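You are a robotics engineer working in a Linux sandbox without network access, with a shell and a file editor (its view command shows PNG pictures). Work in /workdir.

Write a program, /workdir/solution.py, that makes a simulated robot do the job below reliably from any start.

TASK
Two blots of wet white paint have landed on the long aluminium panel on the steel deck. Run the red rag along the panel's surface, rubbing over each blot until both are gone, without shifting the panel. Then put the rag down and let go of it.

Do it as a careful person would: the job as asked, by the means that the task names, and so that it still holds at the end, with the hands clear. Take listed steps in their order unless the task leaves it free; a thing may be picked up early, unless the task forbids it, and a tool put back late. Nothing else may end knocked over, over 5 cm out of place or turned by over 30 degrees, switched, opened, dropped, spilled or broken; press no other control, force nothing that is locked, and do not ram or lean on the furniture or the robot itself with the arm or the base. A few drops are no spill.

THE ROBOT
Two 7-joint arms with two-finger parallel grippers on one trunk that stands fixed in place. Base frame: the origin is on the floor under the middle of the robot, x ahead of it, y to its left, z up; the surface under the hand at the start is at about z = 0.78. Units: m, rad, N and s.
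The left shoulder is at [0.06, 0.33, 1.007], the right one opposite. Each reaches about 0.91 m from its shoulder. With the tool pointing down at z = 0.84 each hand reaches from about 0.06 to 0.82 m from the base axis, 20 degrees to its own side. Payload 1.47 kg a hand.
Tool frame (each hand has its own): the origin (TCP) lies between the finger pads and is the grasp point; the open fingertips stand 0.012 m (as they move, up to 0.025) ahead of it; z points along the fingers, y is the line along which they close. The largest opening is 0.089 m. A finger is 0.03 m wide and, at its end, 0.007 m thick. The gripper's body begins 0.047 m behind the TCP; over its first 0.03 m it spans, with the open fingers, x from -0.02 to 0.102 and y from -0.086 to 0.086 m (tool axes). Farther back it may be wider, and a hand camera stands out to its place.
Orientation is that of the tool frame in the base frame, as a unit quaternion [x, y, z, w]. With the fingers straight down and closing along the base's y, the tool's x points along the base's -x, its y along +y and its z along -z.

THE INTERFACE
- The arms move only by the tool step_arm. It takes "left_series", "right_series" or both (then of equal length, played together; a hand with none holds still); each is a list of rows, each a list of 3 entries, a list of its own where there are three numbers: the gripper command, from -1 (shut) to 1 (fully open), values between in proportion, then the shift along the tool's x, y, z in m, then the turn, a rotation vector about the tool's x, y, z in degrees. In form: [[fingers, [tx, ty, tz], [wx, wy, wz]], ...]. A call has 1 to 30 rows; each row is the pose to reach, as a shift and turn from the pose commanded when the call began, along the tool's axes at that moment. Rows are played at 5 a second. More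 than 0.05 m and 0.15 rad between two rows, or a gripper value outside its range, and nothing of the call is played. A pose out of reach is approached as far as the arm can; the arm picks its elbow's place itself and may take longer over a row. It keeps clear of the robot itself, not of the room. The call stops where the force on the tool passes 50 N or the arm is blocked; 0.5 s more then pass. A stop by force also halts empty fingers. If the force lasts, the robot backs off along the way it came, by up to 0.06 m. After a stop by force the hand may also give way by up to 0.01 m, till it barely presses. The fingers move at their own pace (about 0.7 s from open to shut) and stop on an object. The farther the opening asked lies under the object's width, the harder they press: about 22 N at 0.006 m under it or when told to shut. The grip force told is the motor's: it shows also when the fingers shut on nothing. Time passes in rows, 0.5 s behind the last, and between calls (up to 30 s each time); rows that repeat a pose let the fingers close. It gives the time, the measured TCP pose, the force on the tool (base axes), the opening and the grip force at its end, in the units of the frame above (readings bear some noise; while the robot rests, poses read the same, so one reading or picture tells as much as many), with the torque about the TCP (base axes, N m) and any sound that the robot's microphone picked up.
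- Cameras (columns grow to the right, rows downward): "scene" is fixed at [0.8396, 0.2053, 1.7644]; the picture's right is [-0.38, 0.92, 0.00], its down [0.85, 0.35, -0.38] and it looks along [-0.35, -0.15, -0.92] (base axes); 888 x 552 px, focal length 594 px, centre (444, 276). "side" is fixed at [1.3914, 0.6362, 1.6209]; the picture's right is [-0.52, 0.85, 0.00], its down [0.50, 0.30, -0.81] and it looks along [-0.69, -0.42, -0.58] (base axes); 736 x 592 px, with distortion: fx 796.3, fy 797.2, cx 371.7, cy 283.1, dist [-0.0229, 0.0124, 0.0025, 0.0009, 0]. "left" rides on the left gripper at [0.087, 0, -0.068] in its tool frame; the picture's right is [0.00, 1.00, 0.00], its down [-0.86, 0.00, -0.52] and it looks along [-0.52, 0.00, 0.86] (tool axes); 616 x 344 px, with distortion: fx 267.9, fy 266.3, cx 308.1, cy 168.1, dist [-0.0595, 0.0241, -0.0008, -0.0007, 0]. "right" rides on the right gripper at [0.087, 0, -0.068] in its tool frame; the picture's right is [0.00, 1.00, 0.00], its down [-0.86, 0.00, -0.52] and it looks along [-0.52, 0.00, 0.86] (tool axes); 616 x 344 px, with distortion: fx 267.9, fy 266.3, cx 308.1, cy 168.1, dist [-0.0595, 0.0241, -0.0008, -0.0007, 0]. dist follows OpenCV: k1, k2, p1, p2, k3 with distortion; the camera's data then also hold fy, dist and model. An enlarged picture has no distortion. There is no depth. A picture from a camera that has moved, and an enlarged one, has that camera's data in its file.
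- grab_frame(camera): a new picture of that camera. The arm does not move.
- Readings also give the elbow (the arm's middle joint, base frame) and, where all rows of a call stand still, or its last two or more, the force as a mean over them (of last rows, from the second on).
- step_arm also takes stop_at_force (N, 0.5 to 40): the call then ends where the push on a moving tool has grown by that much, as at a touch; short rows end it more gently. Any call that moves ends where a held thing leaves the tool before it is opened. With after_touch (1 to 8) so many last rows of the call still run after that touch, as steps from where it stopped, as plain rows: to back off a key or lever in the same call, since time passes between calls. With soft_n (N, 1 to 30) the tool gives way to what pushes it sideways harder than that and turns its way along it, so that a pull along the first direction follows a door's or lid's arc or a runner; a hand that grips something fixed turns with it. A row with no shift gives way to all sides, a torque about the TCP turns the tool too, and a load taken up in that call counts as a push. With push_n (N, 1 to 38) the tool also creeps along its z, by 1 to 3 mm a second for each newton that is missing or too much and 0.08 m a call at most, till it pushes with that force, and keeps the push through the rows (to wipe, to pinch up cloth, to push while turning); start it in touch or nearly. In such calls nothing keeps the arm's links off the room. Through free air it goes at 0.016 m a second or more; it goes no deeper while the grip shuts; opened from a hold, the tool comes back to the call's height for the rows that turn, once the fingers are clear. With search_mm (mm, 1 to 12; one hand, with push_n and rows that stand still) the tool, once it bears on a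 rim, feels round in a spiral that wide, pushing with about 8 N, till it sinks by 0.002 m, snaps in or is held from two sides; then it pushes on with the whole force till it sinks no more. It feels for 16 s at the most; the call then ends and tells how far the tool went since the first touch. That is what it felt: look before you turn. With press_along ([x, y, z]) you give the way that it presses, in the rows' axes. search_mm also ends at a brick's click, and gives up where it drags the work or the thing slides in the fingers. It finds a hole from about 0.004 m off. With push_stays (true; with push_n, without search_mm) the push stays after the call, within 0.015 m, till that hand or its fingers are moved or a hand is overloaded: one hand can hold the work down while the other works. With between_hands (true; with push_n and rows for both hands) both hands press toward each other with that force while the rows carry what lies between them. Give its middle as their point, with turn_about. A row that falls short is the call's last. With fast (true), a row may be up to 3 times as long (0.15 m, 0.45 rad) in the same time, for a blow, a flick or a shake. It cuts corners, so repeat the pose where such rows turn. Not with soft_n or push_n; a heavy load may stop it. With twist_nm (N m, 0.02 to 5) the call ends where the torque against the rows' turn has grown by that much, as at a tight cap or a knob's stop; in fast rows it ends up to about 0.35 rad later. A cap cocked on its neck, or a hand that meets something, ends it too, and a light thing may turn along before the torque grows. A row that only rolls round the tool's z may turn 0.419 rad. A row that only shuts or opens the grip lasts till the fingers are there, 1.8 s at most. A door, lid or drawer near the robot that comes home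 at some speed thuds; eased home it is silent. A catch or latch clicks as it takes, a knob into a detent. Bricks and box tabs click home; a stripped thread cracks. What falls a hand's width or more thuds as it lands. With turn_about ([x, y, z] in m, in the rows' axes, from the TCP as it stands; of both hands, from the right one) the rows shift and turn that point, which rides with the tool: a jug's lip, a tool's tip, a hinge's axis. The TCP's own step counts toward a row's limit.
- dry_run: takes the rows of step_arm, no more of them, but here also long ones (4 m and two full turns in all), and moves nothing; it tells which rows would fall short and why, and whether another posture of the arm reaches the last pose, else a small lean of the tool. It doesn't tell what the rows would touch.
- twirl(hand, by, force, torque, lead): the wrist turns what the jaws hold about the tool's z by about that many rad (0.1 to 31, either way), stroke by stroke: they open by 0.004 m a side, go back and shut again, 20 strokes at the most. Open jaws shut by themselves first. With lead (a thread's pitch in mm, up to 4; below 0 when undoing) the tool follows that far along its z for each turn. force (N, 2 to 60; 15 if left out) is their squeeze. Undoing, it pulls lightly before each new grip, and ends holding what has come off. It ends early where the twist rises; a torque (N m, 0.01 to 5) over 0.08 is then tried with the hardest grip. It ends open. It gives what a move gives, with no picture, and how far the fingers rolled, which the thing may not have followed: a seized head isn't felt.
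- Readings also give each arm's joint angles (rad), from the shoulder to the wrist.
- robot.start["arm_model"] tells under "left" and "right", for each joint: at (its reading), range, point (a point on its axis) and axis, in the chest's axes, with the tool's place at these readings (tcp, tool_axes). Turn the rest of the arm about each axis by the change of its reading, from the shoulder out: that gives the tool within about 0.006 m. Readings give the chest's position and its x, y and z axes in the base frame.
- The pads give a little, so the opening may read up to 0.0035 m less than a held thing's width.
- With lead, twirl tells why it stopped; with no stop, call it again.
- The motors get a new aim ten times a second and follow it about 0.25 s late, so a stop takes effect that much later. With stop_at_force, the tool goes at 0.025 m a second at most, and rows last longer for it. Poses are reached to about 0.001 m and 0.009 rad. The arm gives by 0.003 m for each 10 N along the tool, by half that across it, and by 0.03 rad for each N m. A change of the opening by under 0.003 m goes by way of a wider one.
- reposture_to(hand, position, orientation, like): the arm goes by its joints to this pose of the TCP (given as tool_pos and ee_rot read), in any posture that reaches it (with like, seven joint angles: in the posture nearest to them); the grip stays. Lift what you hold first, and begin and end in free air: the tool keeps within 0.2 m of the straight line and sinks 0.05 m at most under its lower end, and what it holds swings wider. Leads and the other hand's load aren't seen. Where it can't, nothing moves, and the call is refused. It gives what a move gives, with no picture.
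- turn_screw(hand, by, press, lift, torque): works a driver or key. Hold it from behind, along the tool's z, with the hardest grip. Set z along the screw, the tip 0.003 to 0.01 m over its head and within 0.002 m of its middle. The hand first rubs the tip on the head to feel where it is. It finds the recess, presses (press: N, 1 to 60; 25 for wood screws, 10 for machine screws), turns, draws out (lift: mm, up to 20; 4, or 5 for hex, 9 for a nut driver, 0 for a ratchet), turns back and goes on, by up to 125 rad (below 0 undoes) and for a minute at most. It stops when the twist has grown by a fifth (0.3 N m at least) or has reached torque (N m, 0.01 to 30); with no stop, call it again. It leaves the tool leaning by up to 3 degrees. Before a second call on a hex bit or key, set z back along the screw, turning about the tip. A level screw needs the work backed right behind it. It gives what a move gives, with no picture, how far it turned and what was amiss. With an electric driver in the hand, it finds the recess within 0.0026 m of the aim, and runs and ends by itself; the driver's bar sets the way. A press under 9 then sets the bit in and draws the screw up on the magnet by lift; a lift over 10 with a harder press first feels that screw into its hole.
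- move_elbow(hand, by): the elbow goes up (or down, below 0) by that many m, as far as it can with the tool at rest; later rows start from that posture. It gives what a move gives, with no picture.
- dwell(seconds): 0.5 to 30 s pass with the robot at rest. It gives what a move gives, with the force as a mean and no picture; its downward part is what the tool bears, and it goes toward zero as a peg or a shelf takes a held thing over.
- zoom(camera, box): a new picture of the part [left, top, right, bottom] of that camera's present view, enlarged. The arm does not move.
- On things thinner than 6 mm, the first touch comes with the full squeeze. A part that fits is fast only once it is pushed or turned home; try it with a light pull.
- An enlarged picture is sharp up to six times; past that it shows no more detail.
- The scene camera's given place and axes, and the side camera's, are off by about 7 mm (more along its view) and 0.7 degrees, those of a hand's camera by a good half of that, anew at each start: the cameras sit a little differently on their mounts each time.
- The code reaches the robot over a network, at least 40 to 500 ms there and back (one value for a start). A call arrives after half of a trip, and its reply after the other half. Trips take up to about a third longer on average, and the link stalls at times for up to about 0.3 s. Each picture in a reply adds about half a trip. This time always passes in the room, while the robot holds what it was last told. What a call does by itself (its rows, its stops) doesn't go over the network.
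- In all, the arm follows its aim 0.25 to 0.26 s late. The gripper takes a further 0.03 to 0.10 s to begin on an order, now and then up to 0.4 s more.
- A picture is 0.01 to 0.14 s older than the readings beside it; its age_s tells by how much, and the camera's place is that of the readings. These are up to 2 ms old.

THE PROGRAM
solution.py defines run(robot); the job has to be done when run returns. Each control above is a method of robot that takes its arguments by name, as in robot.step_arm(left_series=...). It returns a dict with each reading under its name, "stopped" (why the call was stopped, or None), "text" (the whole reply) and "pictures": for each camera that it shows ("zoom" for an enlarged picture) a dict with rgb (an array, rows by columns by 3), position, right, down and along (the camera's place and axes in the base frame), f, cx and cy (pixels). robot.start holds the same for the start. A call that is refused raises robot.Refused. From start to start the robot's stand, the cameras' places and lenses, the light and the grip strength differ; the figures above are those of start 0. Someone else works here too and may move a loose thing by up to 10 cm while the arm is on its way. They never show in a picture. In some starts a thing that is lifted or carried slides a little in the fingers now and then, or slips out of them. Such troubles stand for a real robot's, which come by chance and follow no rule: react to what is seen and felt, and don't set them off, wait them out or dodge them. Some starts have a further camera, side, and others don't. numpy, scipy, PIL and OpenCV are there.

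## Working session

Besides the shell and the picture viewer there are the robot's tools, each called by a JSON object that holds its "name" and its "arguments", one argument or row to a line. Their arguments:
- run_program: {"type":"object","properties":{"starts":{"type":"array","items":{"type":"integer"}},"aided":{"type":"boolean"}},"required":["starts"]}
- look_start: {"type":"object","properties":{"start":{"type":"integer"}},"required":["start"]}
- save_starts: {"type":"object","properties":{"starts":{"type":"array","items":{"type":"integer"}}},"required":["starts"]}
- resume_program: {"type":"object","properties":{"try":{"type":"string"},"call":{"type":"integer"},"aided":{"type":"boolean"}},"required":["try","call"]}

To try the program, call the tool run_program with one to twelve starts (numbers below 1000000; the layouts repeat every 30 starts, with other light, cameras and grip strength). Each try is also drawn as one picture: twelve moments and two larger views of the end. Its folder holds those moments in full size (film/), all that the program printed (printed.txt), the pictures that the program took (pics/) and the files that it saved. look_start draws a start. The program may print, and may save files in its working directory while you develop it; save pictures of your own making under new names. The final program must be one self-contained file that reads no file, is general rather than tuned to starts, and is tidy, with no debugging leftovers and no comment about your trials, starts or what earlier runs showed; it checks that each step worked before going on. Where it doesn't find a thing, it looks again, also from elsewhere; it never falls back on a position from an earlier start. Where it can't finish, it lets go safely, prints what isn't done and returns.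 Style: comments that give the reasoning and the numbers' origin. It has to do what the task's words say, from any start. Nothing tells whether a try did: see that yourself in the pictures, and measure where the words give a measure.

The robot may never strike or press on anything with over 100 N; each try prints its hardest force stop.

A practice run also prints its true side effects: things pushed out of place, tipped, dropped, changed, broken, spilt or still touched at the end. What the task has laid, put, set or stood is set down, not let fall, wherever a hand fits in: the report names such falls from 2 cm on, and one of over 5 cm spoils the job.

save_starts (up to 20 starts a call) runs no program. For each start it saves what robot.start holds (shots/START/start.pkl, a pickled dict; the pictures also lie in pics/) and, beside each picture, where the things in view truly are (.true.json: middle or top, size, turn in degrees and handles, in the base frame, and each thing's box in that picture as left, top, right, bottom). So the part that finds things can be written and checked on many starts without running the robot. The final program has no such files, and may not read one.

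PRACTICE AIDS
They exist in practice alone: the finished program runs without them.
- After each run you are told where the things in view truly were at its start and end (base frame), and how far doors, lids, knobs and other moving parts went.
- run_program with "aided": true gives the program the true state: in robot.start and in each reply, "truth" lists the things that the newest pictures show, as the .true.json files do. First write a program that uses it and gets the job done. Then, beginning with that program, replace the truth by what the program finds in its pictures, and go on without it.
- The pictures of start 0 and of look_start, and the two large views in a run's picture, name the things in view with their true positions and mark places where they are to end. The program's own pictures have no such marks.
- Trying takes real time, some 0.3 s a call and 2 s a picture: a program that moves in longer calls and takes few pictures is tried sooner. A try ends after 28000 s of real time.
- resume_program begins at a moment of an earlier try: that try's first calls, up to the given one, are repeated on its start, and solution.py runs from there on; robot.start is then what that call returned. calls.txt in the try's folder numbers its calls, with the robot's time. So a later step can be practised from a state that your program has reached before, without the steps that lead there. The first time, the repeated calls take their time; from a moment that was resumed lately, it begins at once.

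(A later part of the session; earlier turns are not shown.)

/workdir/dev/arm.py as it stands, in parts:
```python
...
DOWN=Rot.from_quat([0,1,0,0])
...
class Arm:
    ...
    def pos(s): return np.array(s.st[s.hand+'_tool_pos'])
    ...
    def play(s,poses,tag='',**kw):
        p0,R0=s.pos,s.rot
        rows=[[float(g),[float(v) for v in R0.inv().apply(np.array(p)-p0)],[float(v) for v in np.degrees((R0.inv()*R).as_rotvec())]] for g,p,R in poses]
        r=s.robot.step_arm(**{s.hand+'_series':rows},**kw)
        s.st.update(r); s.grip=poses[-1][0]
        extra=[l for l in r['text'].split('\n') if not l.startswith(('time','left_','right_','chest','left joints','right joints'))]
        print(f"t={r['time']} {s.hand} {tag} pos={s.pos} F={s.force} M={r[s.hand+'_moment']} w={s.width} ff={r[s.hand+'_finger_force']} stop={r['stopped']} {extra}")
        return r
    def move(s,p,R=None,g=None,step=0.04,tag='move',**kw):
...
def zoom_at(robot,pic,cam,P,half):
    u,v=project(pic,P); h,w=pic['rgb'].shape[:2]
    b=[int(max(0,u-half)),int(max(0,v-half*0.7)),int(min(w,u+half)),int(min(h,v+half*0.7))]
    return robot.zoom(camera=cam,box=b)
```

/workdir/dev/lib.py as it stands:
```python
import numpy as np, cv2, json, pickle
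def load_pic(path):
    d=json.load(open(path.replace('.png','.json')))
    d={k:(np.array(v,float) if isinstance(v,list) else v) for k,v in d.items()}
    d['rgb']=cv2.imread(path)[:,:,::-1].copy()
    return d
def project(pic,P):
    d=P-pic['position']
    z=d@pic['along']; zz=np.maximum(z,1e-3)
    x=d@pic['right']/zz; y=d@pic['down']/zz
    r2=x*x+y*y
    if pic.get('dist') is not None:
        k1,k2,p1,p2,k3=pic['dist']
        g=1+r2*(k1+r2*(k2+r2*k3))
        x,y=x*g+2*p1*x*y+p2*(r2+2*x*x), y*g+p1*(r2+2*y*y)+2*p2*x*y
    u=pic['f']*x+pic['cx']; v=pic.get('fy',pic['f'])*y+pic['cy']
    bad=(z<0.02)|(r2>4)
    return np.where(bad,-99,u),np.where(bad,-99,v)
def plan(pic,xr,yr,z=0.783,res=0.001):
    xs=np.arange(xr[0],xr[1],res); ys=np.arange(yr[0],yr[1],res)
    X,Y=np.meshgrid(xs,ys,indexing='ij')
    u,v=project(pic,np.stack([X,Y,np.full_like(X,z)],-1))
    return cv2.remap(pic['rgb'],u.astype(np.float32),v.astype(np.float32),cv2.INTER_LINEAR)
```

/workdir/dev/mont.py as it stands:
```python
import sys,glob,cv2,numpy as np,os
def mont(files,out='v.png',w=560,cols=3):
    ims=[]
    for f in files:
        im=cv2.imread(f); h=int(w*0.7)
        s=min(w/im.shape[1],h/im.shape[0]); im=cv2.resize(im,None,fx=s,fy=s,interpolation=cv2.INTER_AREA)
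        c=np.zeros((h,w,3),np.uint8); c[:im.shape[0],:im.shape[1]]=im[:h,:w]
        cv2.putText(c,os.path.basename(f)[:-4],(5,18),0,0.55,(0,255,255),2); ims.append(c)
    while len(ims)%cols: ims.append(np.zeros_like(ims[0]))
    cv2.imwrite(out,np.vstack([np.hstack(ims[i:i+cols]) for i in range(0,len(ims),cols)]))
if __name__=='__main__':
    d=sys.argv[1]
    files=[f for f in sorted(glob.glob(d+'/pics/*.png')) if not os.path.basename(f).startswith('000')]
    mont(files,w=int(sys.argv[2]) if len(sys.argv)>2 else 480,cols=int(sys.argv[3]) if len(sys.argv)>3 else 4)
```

{"name": "run_program", "arguments": {
  "starts": [0],
  "aided": true
}}

```text
start 0: the program ran to its end; ended at 39 s after 28 calls; force stops 0; side effects: rag is still touched; picture: runs/003_start0/film.png
truly, at the start (base frame, m): rag middle [0.652, 0.228, 0.783]; aluminium sheet middle [0.57, -0.25, 0.781], turned 0.0 degrees; steel test plate middle [0.45, 0.4, 0.783], turned -87.0 degrees
truly, at the end (base frame, m): rag middle [0.592, -0.37, 0.79]; aluminium sheet middle [0.57, -0.25, 0.781], turned 0.0 degrees; steel test plate middle [0.45, 0.4, 0.783], turned -87.0 degrees; marker pen middle [0.665, -0.71, 0.789], turned -78.0 degrees; steel test plate middle [0.45, 0.545, 0.783], turned -94.0 degrees; sanding block middle [0.55, -0.75, 0.795], turned -90.0 degrees; near right strap middle [0.887, -0.429, 0.805], turned to -0.0 degrees (shut 0.0, open 50.0); spanner middle [0.45, -0.75, 0.784], turned -90.0 degrees; near right strap nut middle [0.906, -0.449, 0.812], turned -90.0 degrees; small offcut middle [0.451, 0.7, 0.787], turned -40.0 degrees; scrap tin middle [0.45, 0.72, 0.802], turned -88.0 degrees; small offcut middle [0.411, 0.741, 0.787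], turned -90.0 degrees; small offcut middle [0.493, 0.739, 0.787], turned 10.0 degrees; tape measure middle [0.54, -0.855, 0.813], turned -10.0 degrees; quench pot middle [0.61, 0.73, 0.835], turned -90.0 degrees
truly, parts that move: near left strap turns from 0 (shut) to 50 (open) degrees: 0 at the start, 0 to 0 on the way, 0 at the end; near right strap turns from 0 (shut) to 50 (open) degrees: -0 at the start, -0 to -0 on the way, -0 at the end
 F=[0.5 0.1 1.5] M=[0.02, 0.0, -0.03] w=0.0579 ff=0.5 stop=stopped in row 5 (right hand): the force on the tool changed by as much as was asked; the commanded pose now lies on the row's line, as far along as the tool got ["stopped in row 5 (right hand): the force on the tool changed by as much as was asked; the commanded pose now lies on the row's line, as far along as the tool got"]
t=17.2 right pinch pos=[0.5755 0.1487 0.8084] F=[-1.1 -0.1  6.6] M=[0.01, 0.03, -0.03] w=0.0086 ff=12.1 stop=None []
t=19.1 right move pos=[0.574  0.1372 0.8434] F=[-0.1 -0.3 -0.9] M=[-0.05, 0.02, 0.03] w=0.0086 ff=10.9 stop=None []
t=21.9 right move pos=[5.707e-01 6.000e-04 9.288e-01] F=[ 0.2  0.4 -0.9] M=[-0.03, -0.02, 0.0] w=0.0086 ff=11.2 stop=None []
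t=24.8 right move pos=[ 0.5694 -0.0497  0.8288] F=[ 0.7  0.3 -0.1] M=[-0.01, -0.04, -0.04] w=0.0086 ff=11.3 stop=None []
t=26.9 right touch pos=[ 0.571  -0.0493  0.8155] F=[ 0.  -0.3  2.7] M=[-0.02, 0.06, -0.01] w=0.0086 ff=11.2 stop=stopped in row 6 (right hand): the force on the tool changed by as much as was asked; the commanded pose now lies on the row's line, as far along as the tool got ["stopped in row 6 (right hand): the force on the tool changed by as much as was asked; the commanded pose now lies on the row's line, as far along as the tool got"]
t=29.6 right wipe pos=[ 0.5695 -0.1304  0.8142] F=[0.6 0.3 6. ] M=[-0.01, 0.02, 0.04] w=0.0086 ff=10.7 stop=None []
t=31.9 right wipe pos=[ 0.5701 -0.2099  0.8144] F=[0.8 0.9 4.6] M=[-0.01, 0.02, 0.05] w=0.0086 ff=11.0 stop=None []
t=34.3 right wipe pos=[ 0.5698 -0.2904  0.8142] F=[0.6 1.  4.8] M=[0.02, -0.03, -0.02] w=0.0086 ff=11.4 stop=None []
t=36.5 right wipe pos=[ 0.5699 -0.3699  0.814 ] F=[-0.7  2.1  6.3] M=[-0.04, 0.04, 0.02] w=0.0086 ff=11.2 stop=None []
t=38.9 right wipe pos=[ 0.5692 -0.4493  0.8142] F=[-0.2  0.4  4.2] M=[0.01, 0.04, 0.03] w=0.0086 ff=11.2 stop=None []
[('rag', [0.592, -0.37, 0.79]), ('aluminium sheet', [0.57, -0.25, 0.781]), ('steel test plate', [0.45, 0.4, 0.783]), ('marker pen', [0.665, -0.71, 0.789]), ('steel test plate', [0.45, 0.545, 0.783]), ('sanding block', [0.55, -0.75, 0.795]), ('near right strap', [0.887, -0.429, 0.805]), ('spanner', [0.45, -0.75, 0.784]), ('near right strap nut', [0.906, -0.449, 0.812]), ('small offcut', [0.451, 0.7, 0.787]), ('scrap tin', [0.45, 0.72, 0.802]), ('small offcut', [0.411, 0.741, 0.787]), ('small offcut', [0.493, 0.739, 0.787]), ('tape measure', [0.54, -0.855, 0.813]), ('quench pot', [0.61, 0.73, 0.835])]
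```

```bash
cd /workdir; python3 dev/mont.py runs/003_start0 440 4; head -5 runs/003_start0/printed.txt | cut -c1-200
```

```text
t=2.2 left move pos=[0.4014 0.4491 1.0491] F=[-0.1 -0.8 -0.3] M=[-0.01, 0.02, 0.03] w=0.0887 ff=0.0 stop=None []
t=5.4 right move pos=[0.5774 0.1536 0.8602] F=[-0.6  0.2 -0.4] M=[0.0, 0.01, -0.02] w=0.0579 ff=0.1 stop=None []
t=6.5 right move pos=[0.5725 0.1494 0.8163] F=[-1.   0.6 -0.2] M=[-0.01, -0.04, 0.03] w=0.0579 ff=0.0 stop=None []
t=8.2 right touch pos=[0.5755 0.1485 0.8058] F=[0.5 0.1 1.5] M=[0.02, 0.0, -0.03] w=0.0579 ff=0.5 stop=stopped in row 5 (right hand): the force on the tool changed by as much as was asked; the command
t=17.2 right pinch pos=[0.5755 0.1487 0.8084] F=[-1.1 -0.1  6.6] M=[0.01, 0.03, -0.03] w=0.0086 ff=12.1 stop=None []
```

View /workdir/v.png

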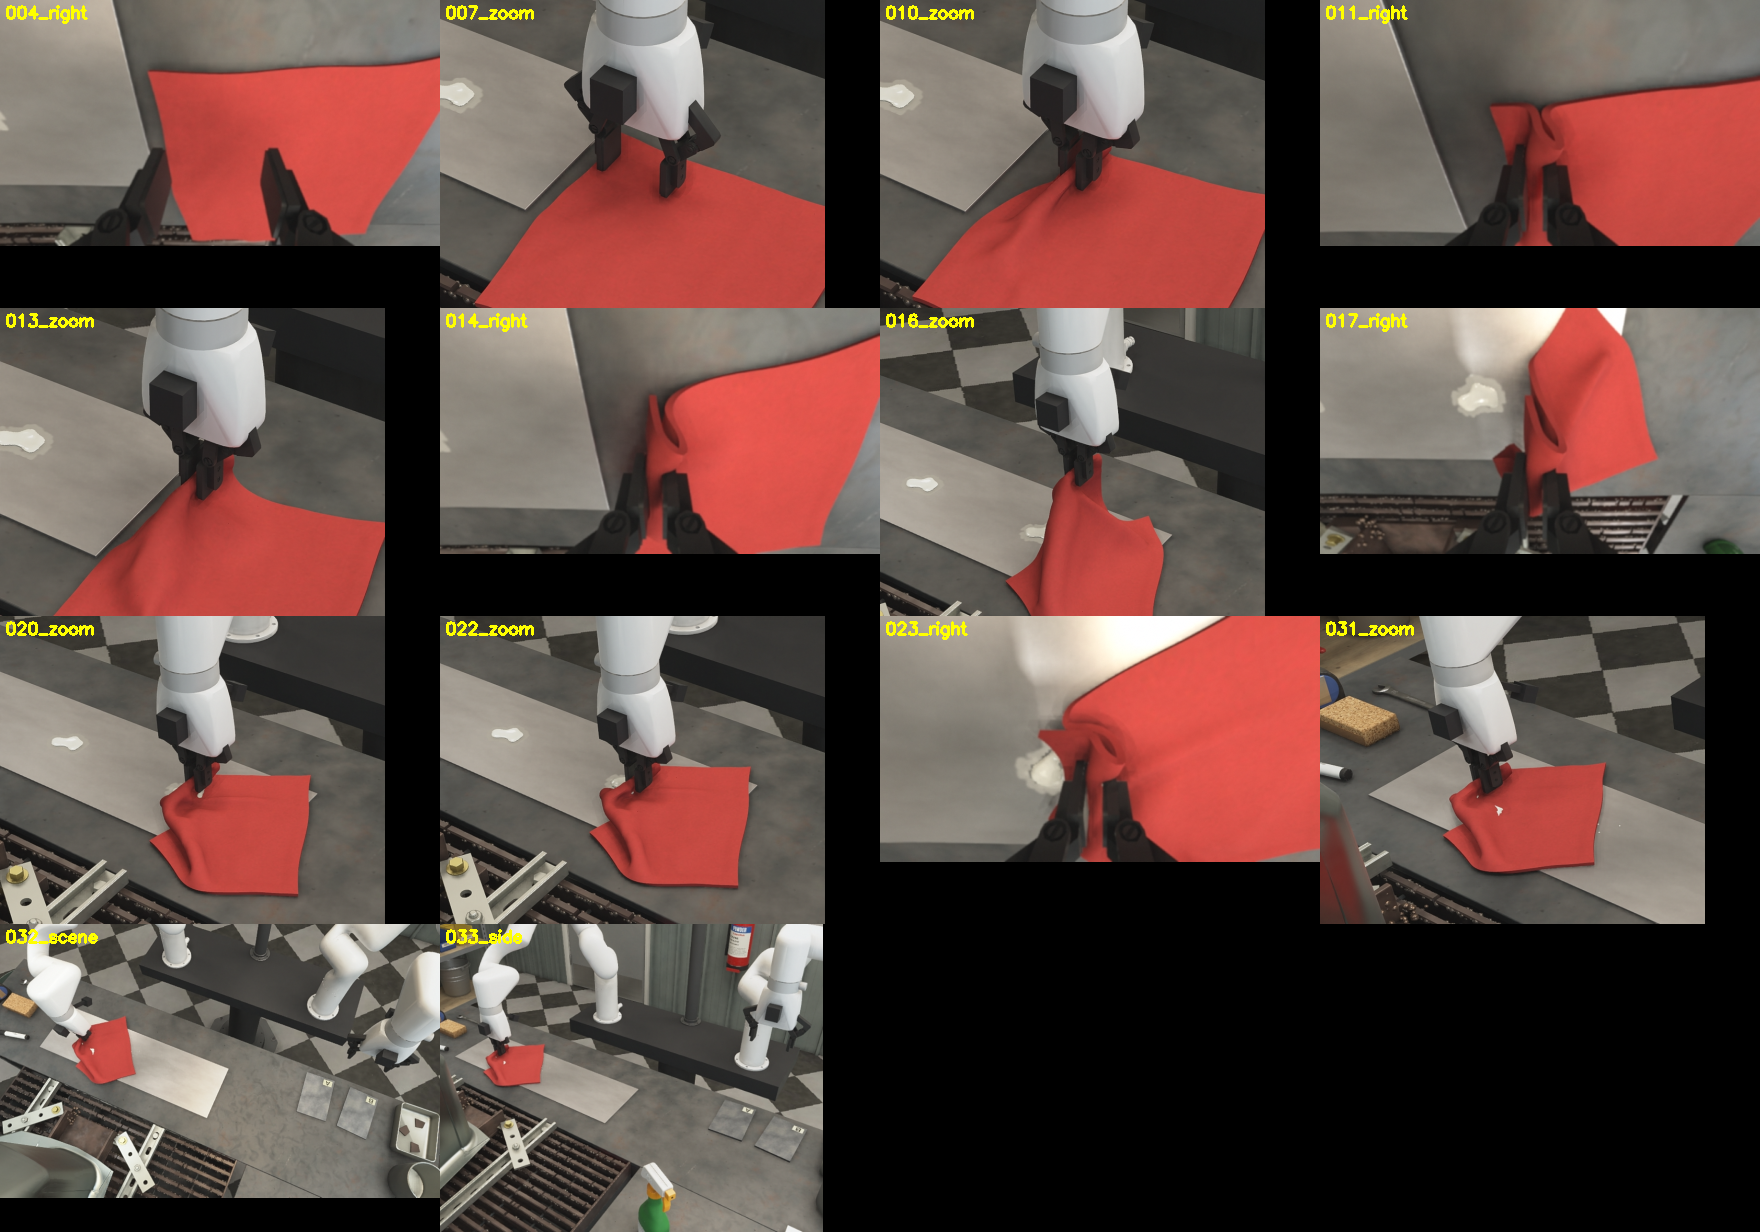

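```bash
cd /workdir; python3 -c "
import sys; sys.path.insert(0,'dev')
from lib import *
a=plan(load_pic('runs/003_start0/pics/031_zoom.png'),(0.42,0.72),(-0.55,0.1),res=0.0005)
c=plan(load_pic('runs/003_start0/pics/032_scene.png'),(0.42,0.72),(-0.55,0.1),res=0.0005)
cv2.imwrite('v.png',np.vstack([a,c])[:,:,::-1])
"; ls runs/003_start0/film; cat runs/003_start0/calls.txt | tail -12
```

```text
00_0s.png
01_5s.png
02_5s.png
03_17s.png
04_25s.png
05_25s.png
06_32s.png
07_32s.png
08_39s.png
09_39s.png
10_39s.png
11_39s.png
17 24.9 s zoom
18 26.9 s step_arm
19 27.0 s zoom
20 27.2 s grab_frame
21 29.6 s step_arm
22 31.9 s step_arm
23 34.3 s step_arm
24 36.5 s step_arm
25 38.9 s step_arm
26 39.0 s zoom
27 39.2 s grab_frame
28 39.4 s grab_frame
```

View /workdir/v.png

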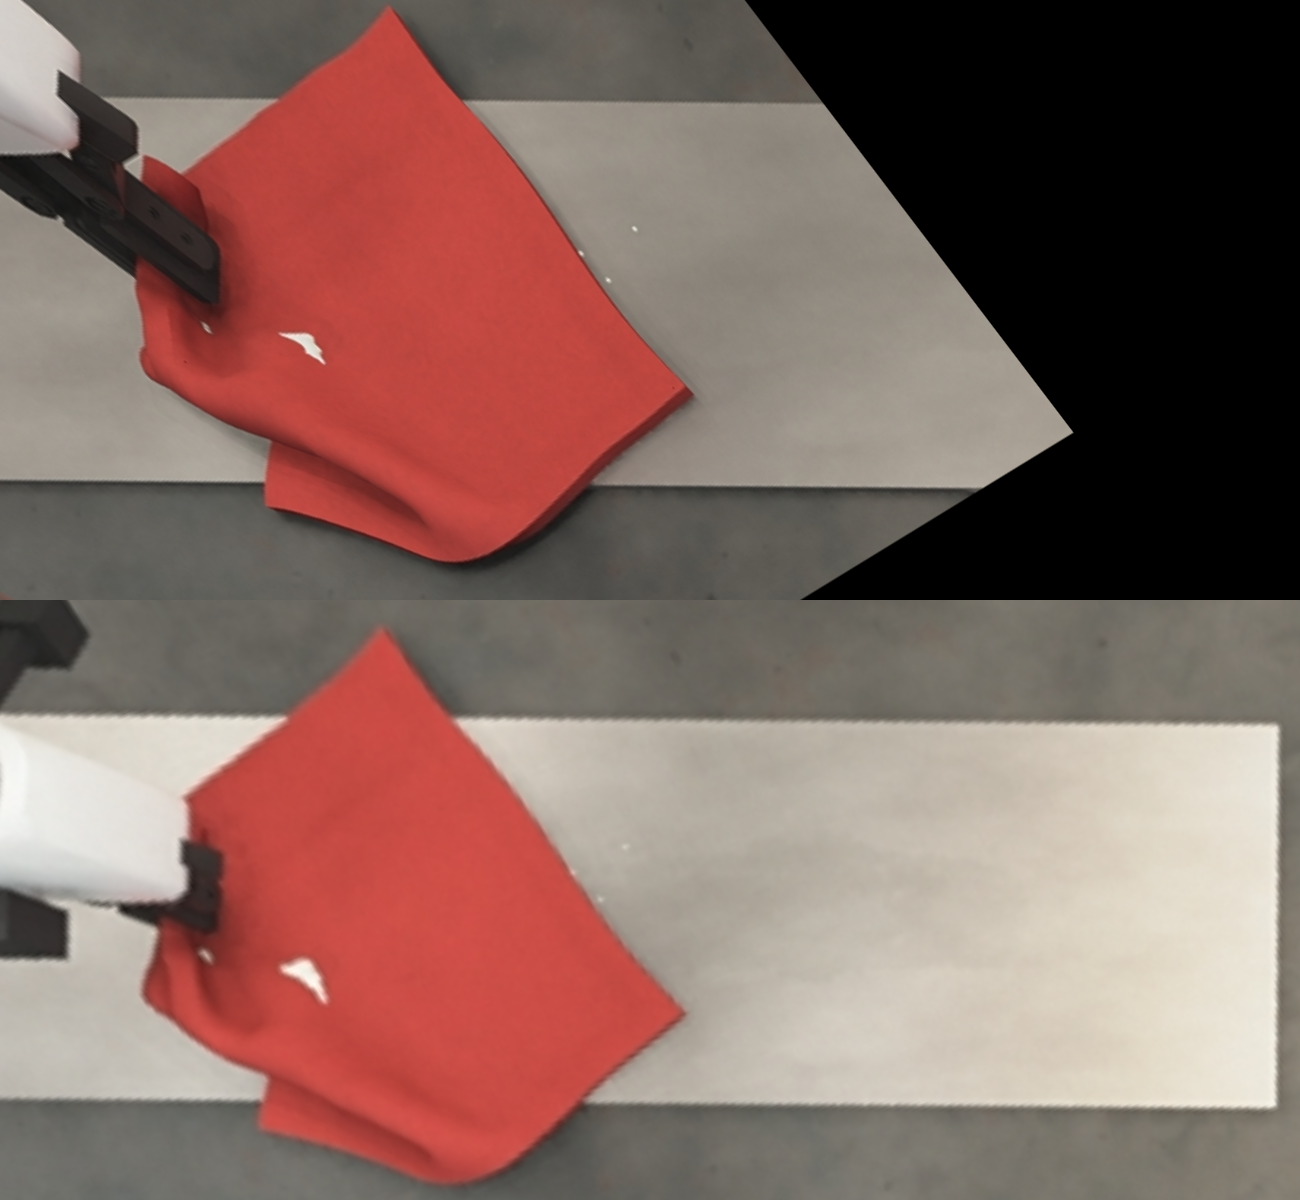

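View /workdir/runs/003_start0/film.png

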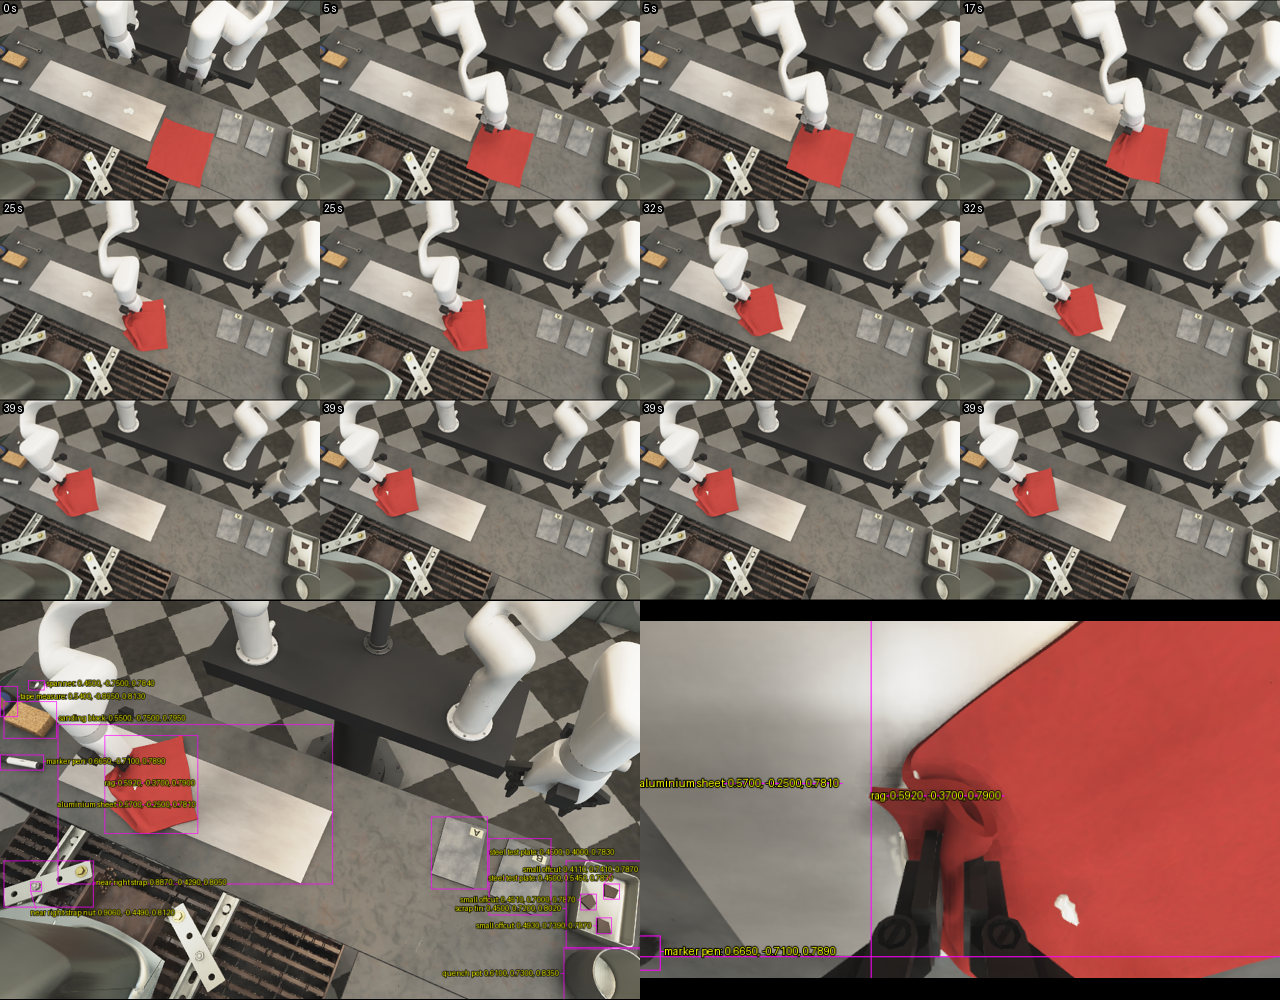

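```bash
cd /workdir; cat > dev/e2.py <<'EOF'
def run(robot):
    st=dict(robot.start)
    st.update(robot.dwell(seconds=0.5))
    pics={'side':robot.grab_frame(camera='side')['pictures']['side']}
    R=Arm(robot,'right',st); L=Arm(robot,'left',st)
    def snap(half=110,p=None): zoom_at(robot,pics['side'],'side',R.pos if p is None else p,half)
    robot.zoom(camera='right',box=[220,150,420,330])
    R.move(R.pos+[0,0,0.04],DOWN,step=0.01)
    robot.grab_frame(camera='right')
    snap(70)
    R.move(R.pos+[0,0.1,0.25],DOWN,step=0.02)
    snap(160,R.pos-[0,0,0.15])
    robot.grab_frame(camera='right')
    R.move([0.45,-0.25,1.12],DOWN,step=0.02)
    snap(160,R.pos-[0,0,0.15])
    robot.grab_frame(camera='right')
    snap(110,[0.57,-0.4,0.783])
    snap(110,[0.57,-0.1,0.783])
    robot.grab_frame(camera='scene')
EOF
cat dev/arm.py dev/e2.py > solution.py
```

```text
(no output)
```

{"name": "resume_program", "arguments": {
  "try": "003_start0",
  "call": 25
}}

```text
start 0: the program ran to its end; ended at 45 s after 15 calls; force stops 0; side effects: rag is still touched; picture: runs/004_start0/film.png
truly, at the start (base frame, m): rag middle [0.652, 0.228, 0.783]; aluminium sheet middle [0.57, -0.25, 0.781], turned 0.0 degrees; steel test plate middle [0.45, 0.4, 0.783], turned -87.0 degrees
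truly, at the end (base frame, m): rag middle [0.469, -0.254, 0.997]; steel test plate middle [0.45, 0.4, 0.783], turned -87.0 degrees; steel test plate middle [0.45, 0.545, 0.783], turned -94.0 degrees; aluminium sheet middle [0.57, -0.25, 0.781], turned 0.0 degrees; small offcut middle [0.451, 0.7, 0.787], turned -40.0 degrees; scrap tin middle [0.45, 0.72, 0.802], turned -88.0 degrees; small offcut middle [0.411, 0.741, 0.787], turned -90.0 degrees; small offcut middle [0.493, 0.739, 0.787], turned 10.0 degrees; quench pot middle [0.61, 0.73, 0.835], turned -90.0 degrees
truly, parts that move: near left strap turns from 0 (shut) to 50 (open) degrees: 0 at the start, 0 to 0 on the way, 0 at the end; near right strap turns from 0 (shut) to 50 (open) degrees: -0 at the start, -0 to -0 on the way, -0 at the end
t=37.7 right move pos=[ 0.5693 -0.4496  0.8513] F=[ 1.1 -0.4  0. ] M=[0.02, 0.02, -0.02] w=0.0084 ff=12.5 stop=None []
t=41.5 right move pos=[ 0.5686 -0.3504  1.1002] F=[-0.1  0.1 -0.7] M=[0.03, 0.02, -0.01] w=0.0084 ff=12.6 stop=None []
t=44.0 right move pos=[ 0.4518 -0.2527  1.123 ] F=[-0.3 -0.7  0. ] M=[0.0, 0.02, -0.02] w=0.0084 ff=12.7 stop=None []
```

```bash
cd /workdir; python3 dev/mont.py runs/004_start0 500 4; ls runs/004_start0/pics
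```

```text
033_side.json
033_side.png
034_zoom.json
034_zoom.png
037_right.json
037_right.png
038_zoom.json
038_zoom.png
040_zoom.json
040_zoom.png
041_right.json
041_right.png
044_zoom.json
044_zoom.png
045_right.json
045_right.png
046_zoom.json
046_zoom.png
047_zoom.json
047_zoom.png
048_scene.json
048_scene.png
```

View /workdir/v.png

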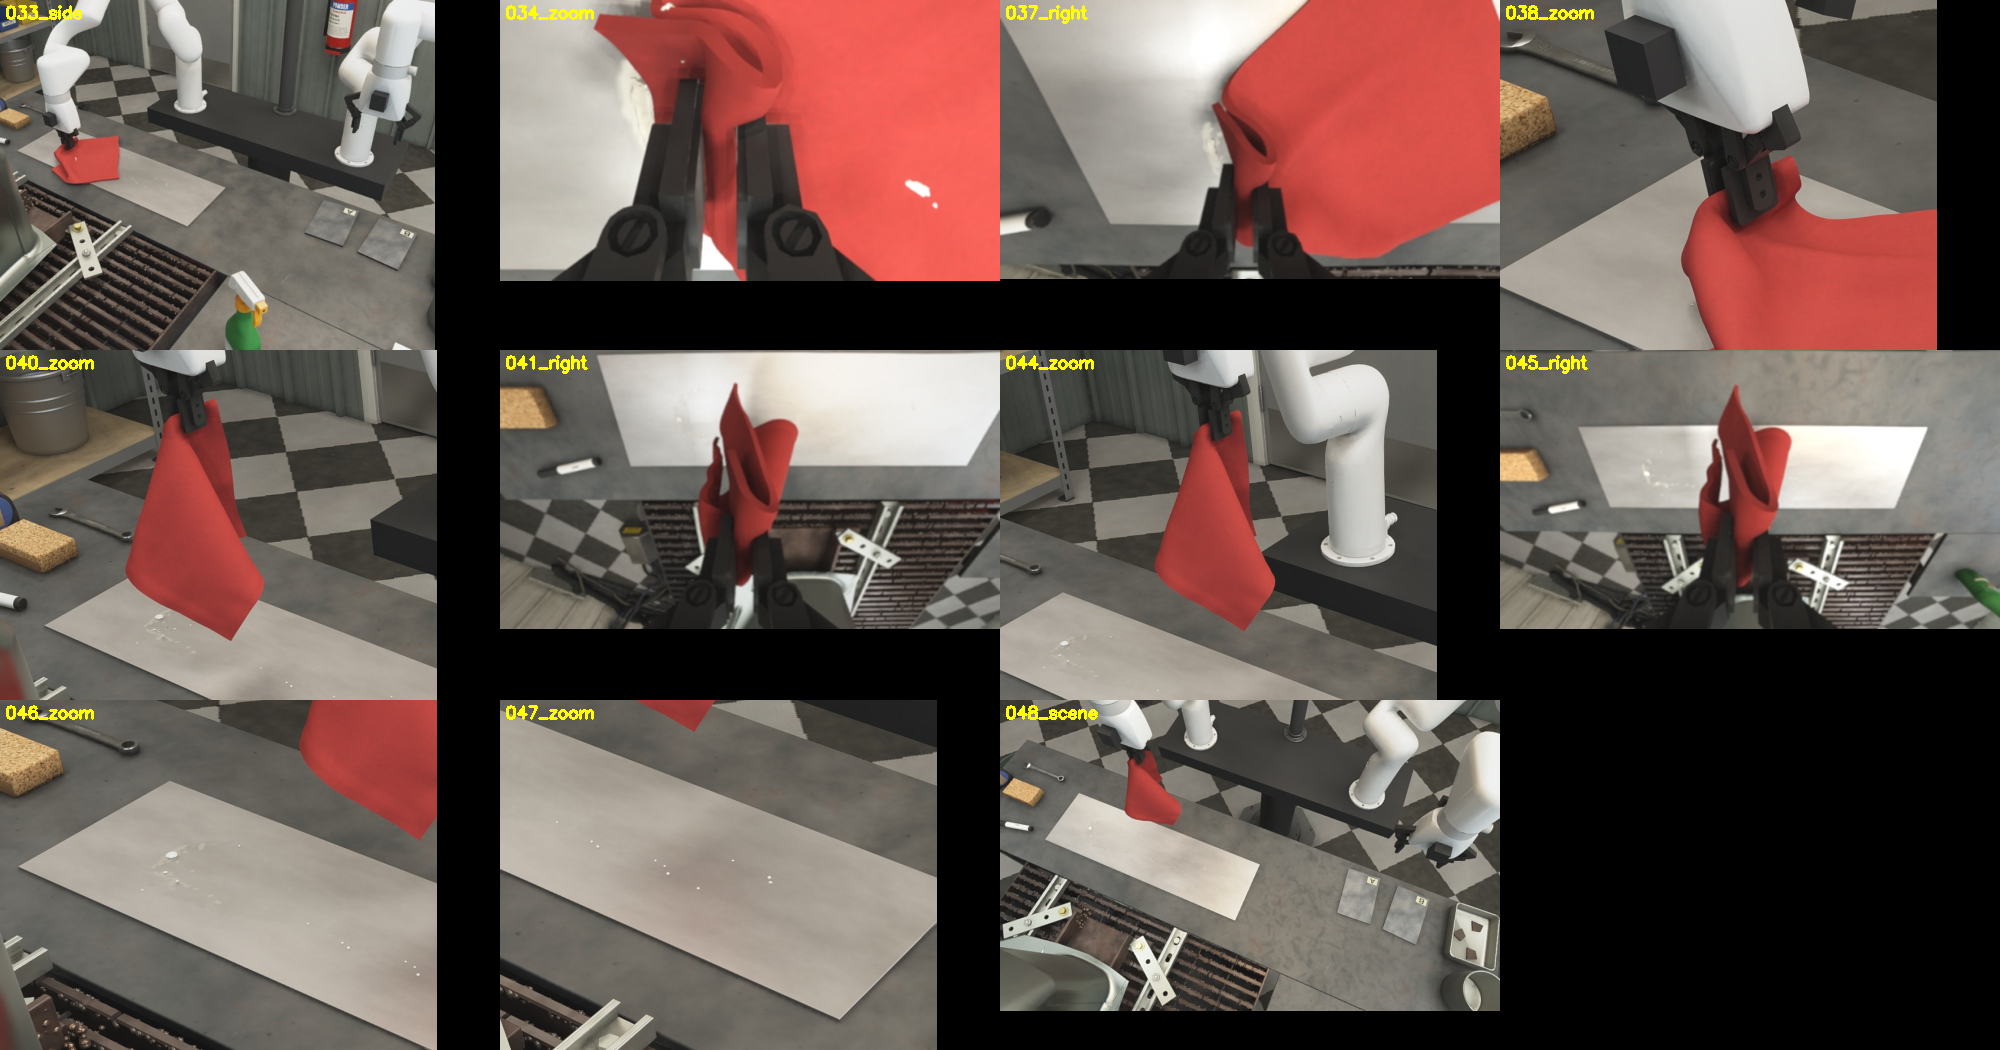

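```bash
cd /workdir; python3 -c "
import sys; sys.path.insert(0,'dev')
from lib import *
a=plan(load_pic('runs/004_start0/pics/046_zoom.png'),(0.47,0.67),(-0.56,-0.2),res=0.0003)
c=plan(load_pic('runs/004_start0/pics/047_zoom.png'),(0.47,0.67),(-0.28,0.08),res=0.0003)
cv2.imwrite('v.png',np.vstack([a[:,:1200],c[:,:1200]])[:,:,::-1])
"
```

```text
(no output)
```

View /workdir/v.png

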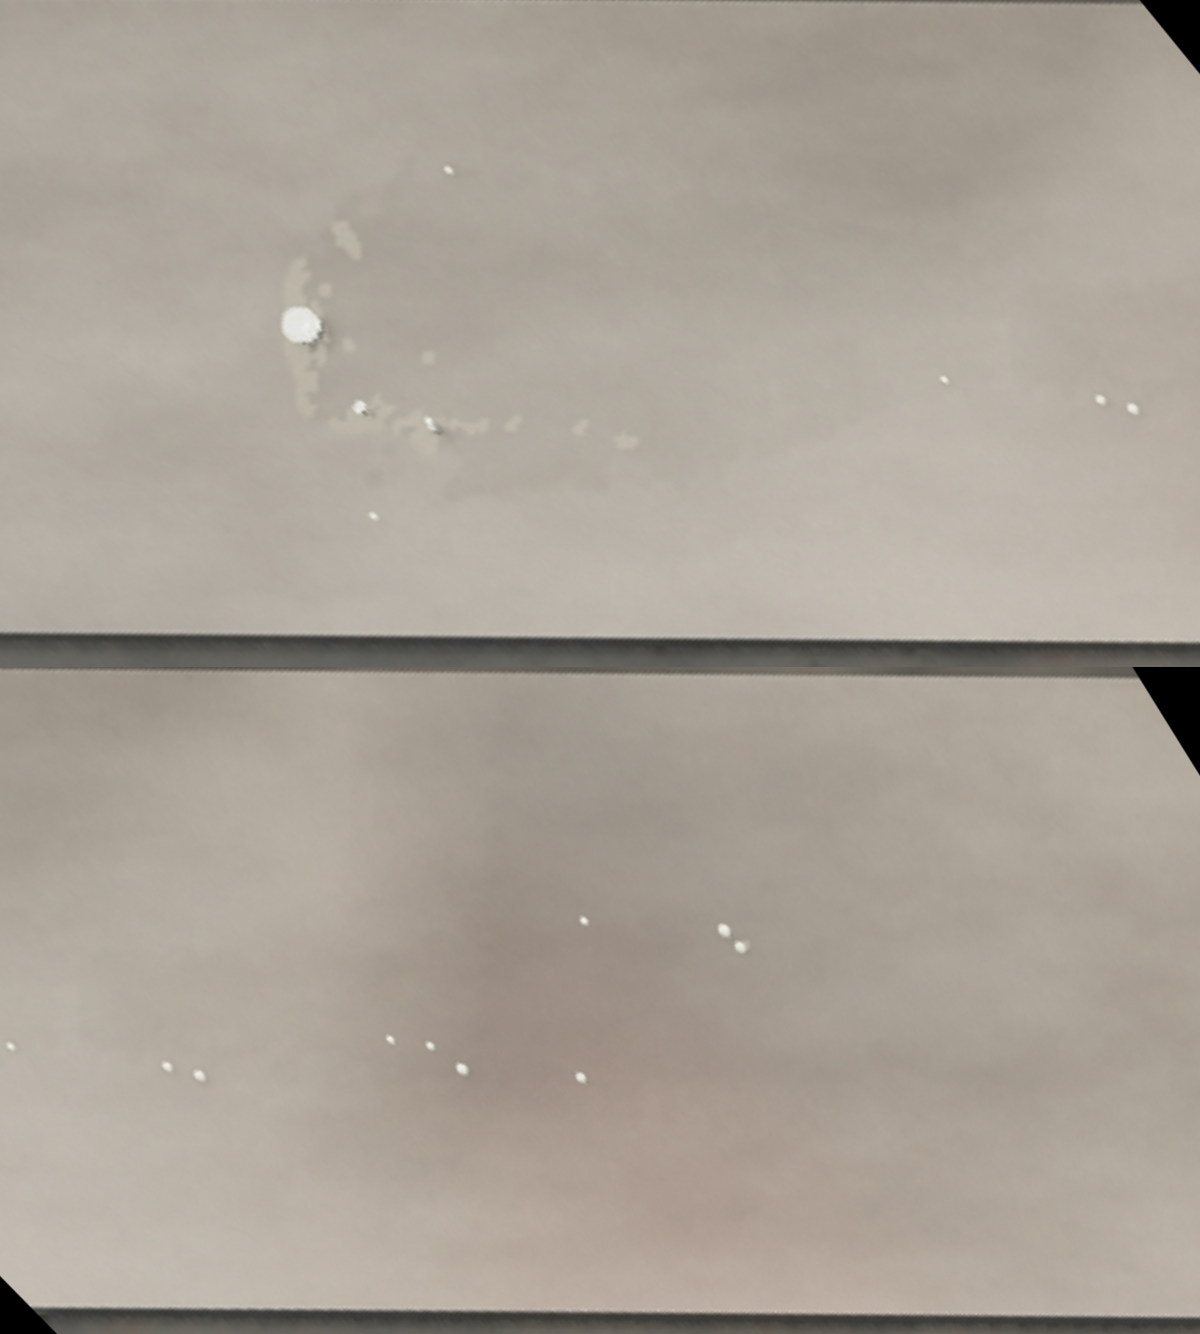

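```bash
cd /workdir; sed -i "s/stop={r\['stopped'\]} {extra}/stop={str(r['stopped'])[:70]} {[e for e in extra if e!=r['stopped']]}/" dev/arm.py; cat >> dev/arm.py <<'EOF'
def pinch(A,x,y,R=DOWN,g0=0.3,push=6,n=4):
    A.move([x,y,0.87],R,g=g0)
    A.move([x,y,0.83],R)
    A.move([x,y,0.78],R,step=0.005,stop_at_force=3,tag='touch')
    p=A.pos
    A.play([(g0,p,R)]*3+[(g,p,R) for g in np.linspace(g0,-1,n+1)[1:]]+[(-1,p,R)]*3,'pinch',push_n=push)
EOF
cat > dev/e3.py <<'EOF'
def run(robot):
    st=dict(robot.start); pics=robot.start['pictures']
    R=Arm(robot,'right',st); L=Arm(robot,'left',st)
    def snap(A,half=150): zoom_at(robot,pics['side'],'side',A.pos if isinstance(A,Arm) else A,half)
    R.move([0.42,-0.3,1.05],DOWN)
    pinch(L,0.645,0.228)
    snap(L)
    L.move(L.pos+[0,0,0.06],DOWN,step=0.015)
    snap(L)
    L.move([0.55,0.15,L.pos[2]],DOWN,step=0.015)
    snap(L)
    L.move([0.55,0.15,0.78],DOWN,step=0.005,stop_at_force=2,tag='touch')
    p=L.pos
    L.play([(0.3,p+[0,0,0.001],DOWN)]*3+[(0.3,p+[0,0,0.02*k],DOWN) for k in range(1,6)],'open')
    snap(L)
    L.move([0.40,0.45,1.05],DOWN)
    pinch(R,0.55,0.15)
    snap(R)
    R.move(R.pos+[0,0,0.05],DOWN,step=0.015)
    R.move([0.57,0.03,R.pos[2]],DOWN,step=0.015)
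    snap(R)
    R.move([0.57,0.03,0.78],DOWN,step=0.005,stop_at_force=3,tag='touch')
    snap(R)
    for y in (-0.07,-0.2,-0.3,-0.4):
        R.move([0.57,y,R.pos[2]],DOWN,step=0.006,push_n=5,tag='wipe')
        snap(R)
    R.move(R.pos+[0,0,0.2],DOWN,step=0.02)
    R.move([0.42,-0.3,1.05],DOWN,step=0.02)
    snap([0.57,-0.38,0.783],110)
    snap([0.57,-0.1,0.783],110)
EOF
cat dev/arm.py dev/e3.py > solution.py
```

```text
(no output)
```

{"name": "run_program", "arguments": {
  "starts": [0],
  "aided": true
}}

```text
start 0: the program ran to its end; ended at 76 s after 36 calls; force stops 0; side effects: rag is still touched; picture: runs/005_start0/film.png
truly, at the start (base frame, m): rag middle [0.652, 0.228, 0.783]; aluminium sheet middle [0.57, -0.25, 0.781], turned 0.0 degrees; steel test plate middle [0.45, 0.4, 0.783], turned -87.0 degrees
truly, at the end (base frame, m): rag middle [0.428, -0.303, 0.973]; steel test plate middle [0.45, 0.4, 0.783], turned -87.0 degrees; steel test plate middle [0.45, 0.545, 0.783], turned -94.0 degrees; aluminium sheet middle [0.57, -0.25, 0.781], turned 0.0 degrees; small offcut middle [0.451, 0.7, 0.787], turned -40.0 degrees; scrap tin middle [0.45, 0.72, 0.802], turned -88.0 degrees; small offcut middle [0.411, 0.741, 0.787], turned -90.0 degrees; small offcut middle [0.493, 0.739, 0.787], turned 10.0 degrees; quench pot middle [0.61, 0.73, 0.835], turned -90.0 degrees
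truly, parts that move: degreaser spray bottle trigger turns from 0 (shut) to 20 (open) degrees: -0 at the start, -0 to -0 on the way, -0 at the end; near left strap turns from 0 (shut) to 50 (open) degrees: 0 at the start, 0 to 0 on the way, 0 at the end; near right strap turns from 0 (shut) to 50 (open) degrees: -0 at the start, -0 to -0 on the way, -0 at the end
.1] M=[-0.02, 0.03, -0.01] w=0.0581 ff=0.0 stop=stopped in row 7 (left hand): the force on the tool changed by as much []
t=17.1 left pinch pos=[0.6454 0.2266 0.8096] F=[ 0.3 -0.1  6.7] M=[0.02, -0.04, -0.03] w=0.0062 ff=8.8 stop=None []
t=18.7 left move pos=[0.6442 0.2271 0.8656] F=[-0.2  0.2 -1.2] M=[0.01, 0.05, 0.02] w=0.0057 ff=8.9 stop=None []
t=21.3 left move pos=[0.5509 0.1499 0.8661] F=[-0.6 -0.7 -1. ] M=[0.05, -0.01, -0.03] w=0.0057 ff=8.6 stop=None []
t=24.5 left touch pos=[0.5506 0.1477 0.8173] F=[ 1.1 -0.6  1.6] M=[-0.03, 0.01, -0.01] w=0.0057 ff=8.2 stop=stopped in row 12 (left hand): the force on the tool changed by as muc []
t=26.7 left open pos=[0.5486 0.1494 0.9168] F=[ 0.4 -1.  -0.5] M=[0.01, -0.03, -0.03] w=0.0579 ff=0.1 stop=None []
t=29.6 left move pos=[0.4004 0.4503 1.0513] F=[-0.1  0.   0.8] M=[-0.02, 0.03, 0.01] w=0.0579 ff=0.0 stop=None []
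t=33.6 right move pos=[0.5508 0.1481 0.8711] F=[ 0.  -0.2  0.5] M=[0.0, 0.04, -0.01] w=0.058 ff=0.0 stop=None []
t=35.4 right move pos=[0.5481 0.1514 0.8308] F=[-0.4 -0.8 -0.1] M=[0.0, 0.01, 0.0] w=0.058 ff=0.0 stop=None []
t=37.2 right touch pos=[0.5497 0.1501 0.8115] F=[ 0.4 -0.3  1.9] M=[0.07, -0.01, 0.0] w=0.058 ff=0.5 stop=stopped in row 6 (right hand): the force on the tool changed by as muc []
t=45.4 right pinch pos=[0.55   0.1521 0.8143] F=[-0.1  0.9  5.2] M=[0.08, 0.01, 0.04] w=0.0072 ff=8.1 stop=None []
t=47.2 right move pos=[0.5491 0.1499 0.8595] F=[0.  0.5 0. ] M=[-0.03, 0.01, -0.01] w=0.0063 ff=6.8 stop=None []
t=49.8 right move pos=[0.5716 0.0318 0.8614] F=[0.  0.  0.3] M=[-0.02, 0.04, -0.02] w=0.0063 ff=6.8 stop=None []
t=52.7 right touch pos=[0.5706 0.0296 0.8194] F=[0.6 0.2 2.8] M=[0.02, -0.02, 0.01] w=0.0063 ff=6.4 stop=stopped in row 11 (right hand): the force on the tool changed by as mu []
t=56.9 right wipe pos=[ 0.5708 -0.069   0.8174] F=[0.3 2.3 4.1] M=[0.04, 0.0, -0.02] w=0.0063 ff=6.0 stop=None []
t=62.1 right wipe pos=[ 0.5694 -0.2006  0.817 ] F=[-0.7  1.7  5.3] M=[0.07, 0.01, 0.0] w=0.0063 ff=6.2 stop=None []
t=66.3 right wipe pos=[ 0.5694 -0.3012  0.8173] F=[-0.5  1.   4.8] M=[0.01, -0.01, 0.0] w=0.0063 ff=6.5 stop=None []
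t=70.5 right wipe pos=[ 0.5704 -0.3992  0.8173] F=[-0.1  1.3  5.1] M=[0.07, 0.05, 0.05] w=0.0063 ff=6.3 stop=None []
t=73.5 right move pos=[ 0.5688 -0.4009  1.0154] F=[ 0.  -1.  -0.8] M=[-0.04, -0.02, 0.03] w=0.0063 ff=6.5 stop=None []
t=76.0 right move pos=[ 0.4214 -0.2993  1.0484] F=[-0.3 -0.5 -0.6] M=[0.0, 0.03, 0.03] w=0.0063 ff=6.8 stop=None []
```

```bash
cd /workdir; python3 dev/mont.py runs/005_start0 450 4
```

```text
(no output)
```

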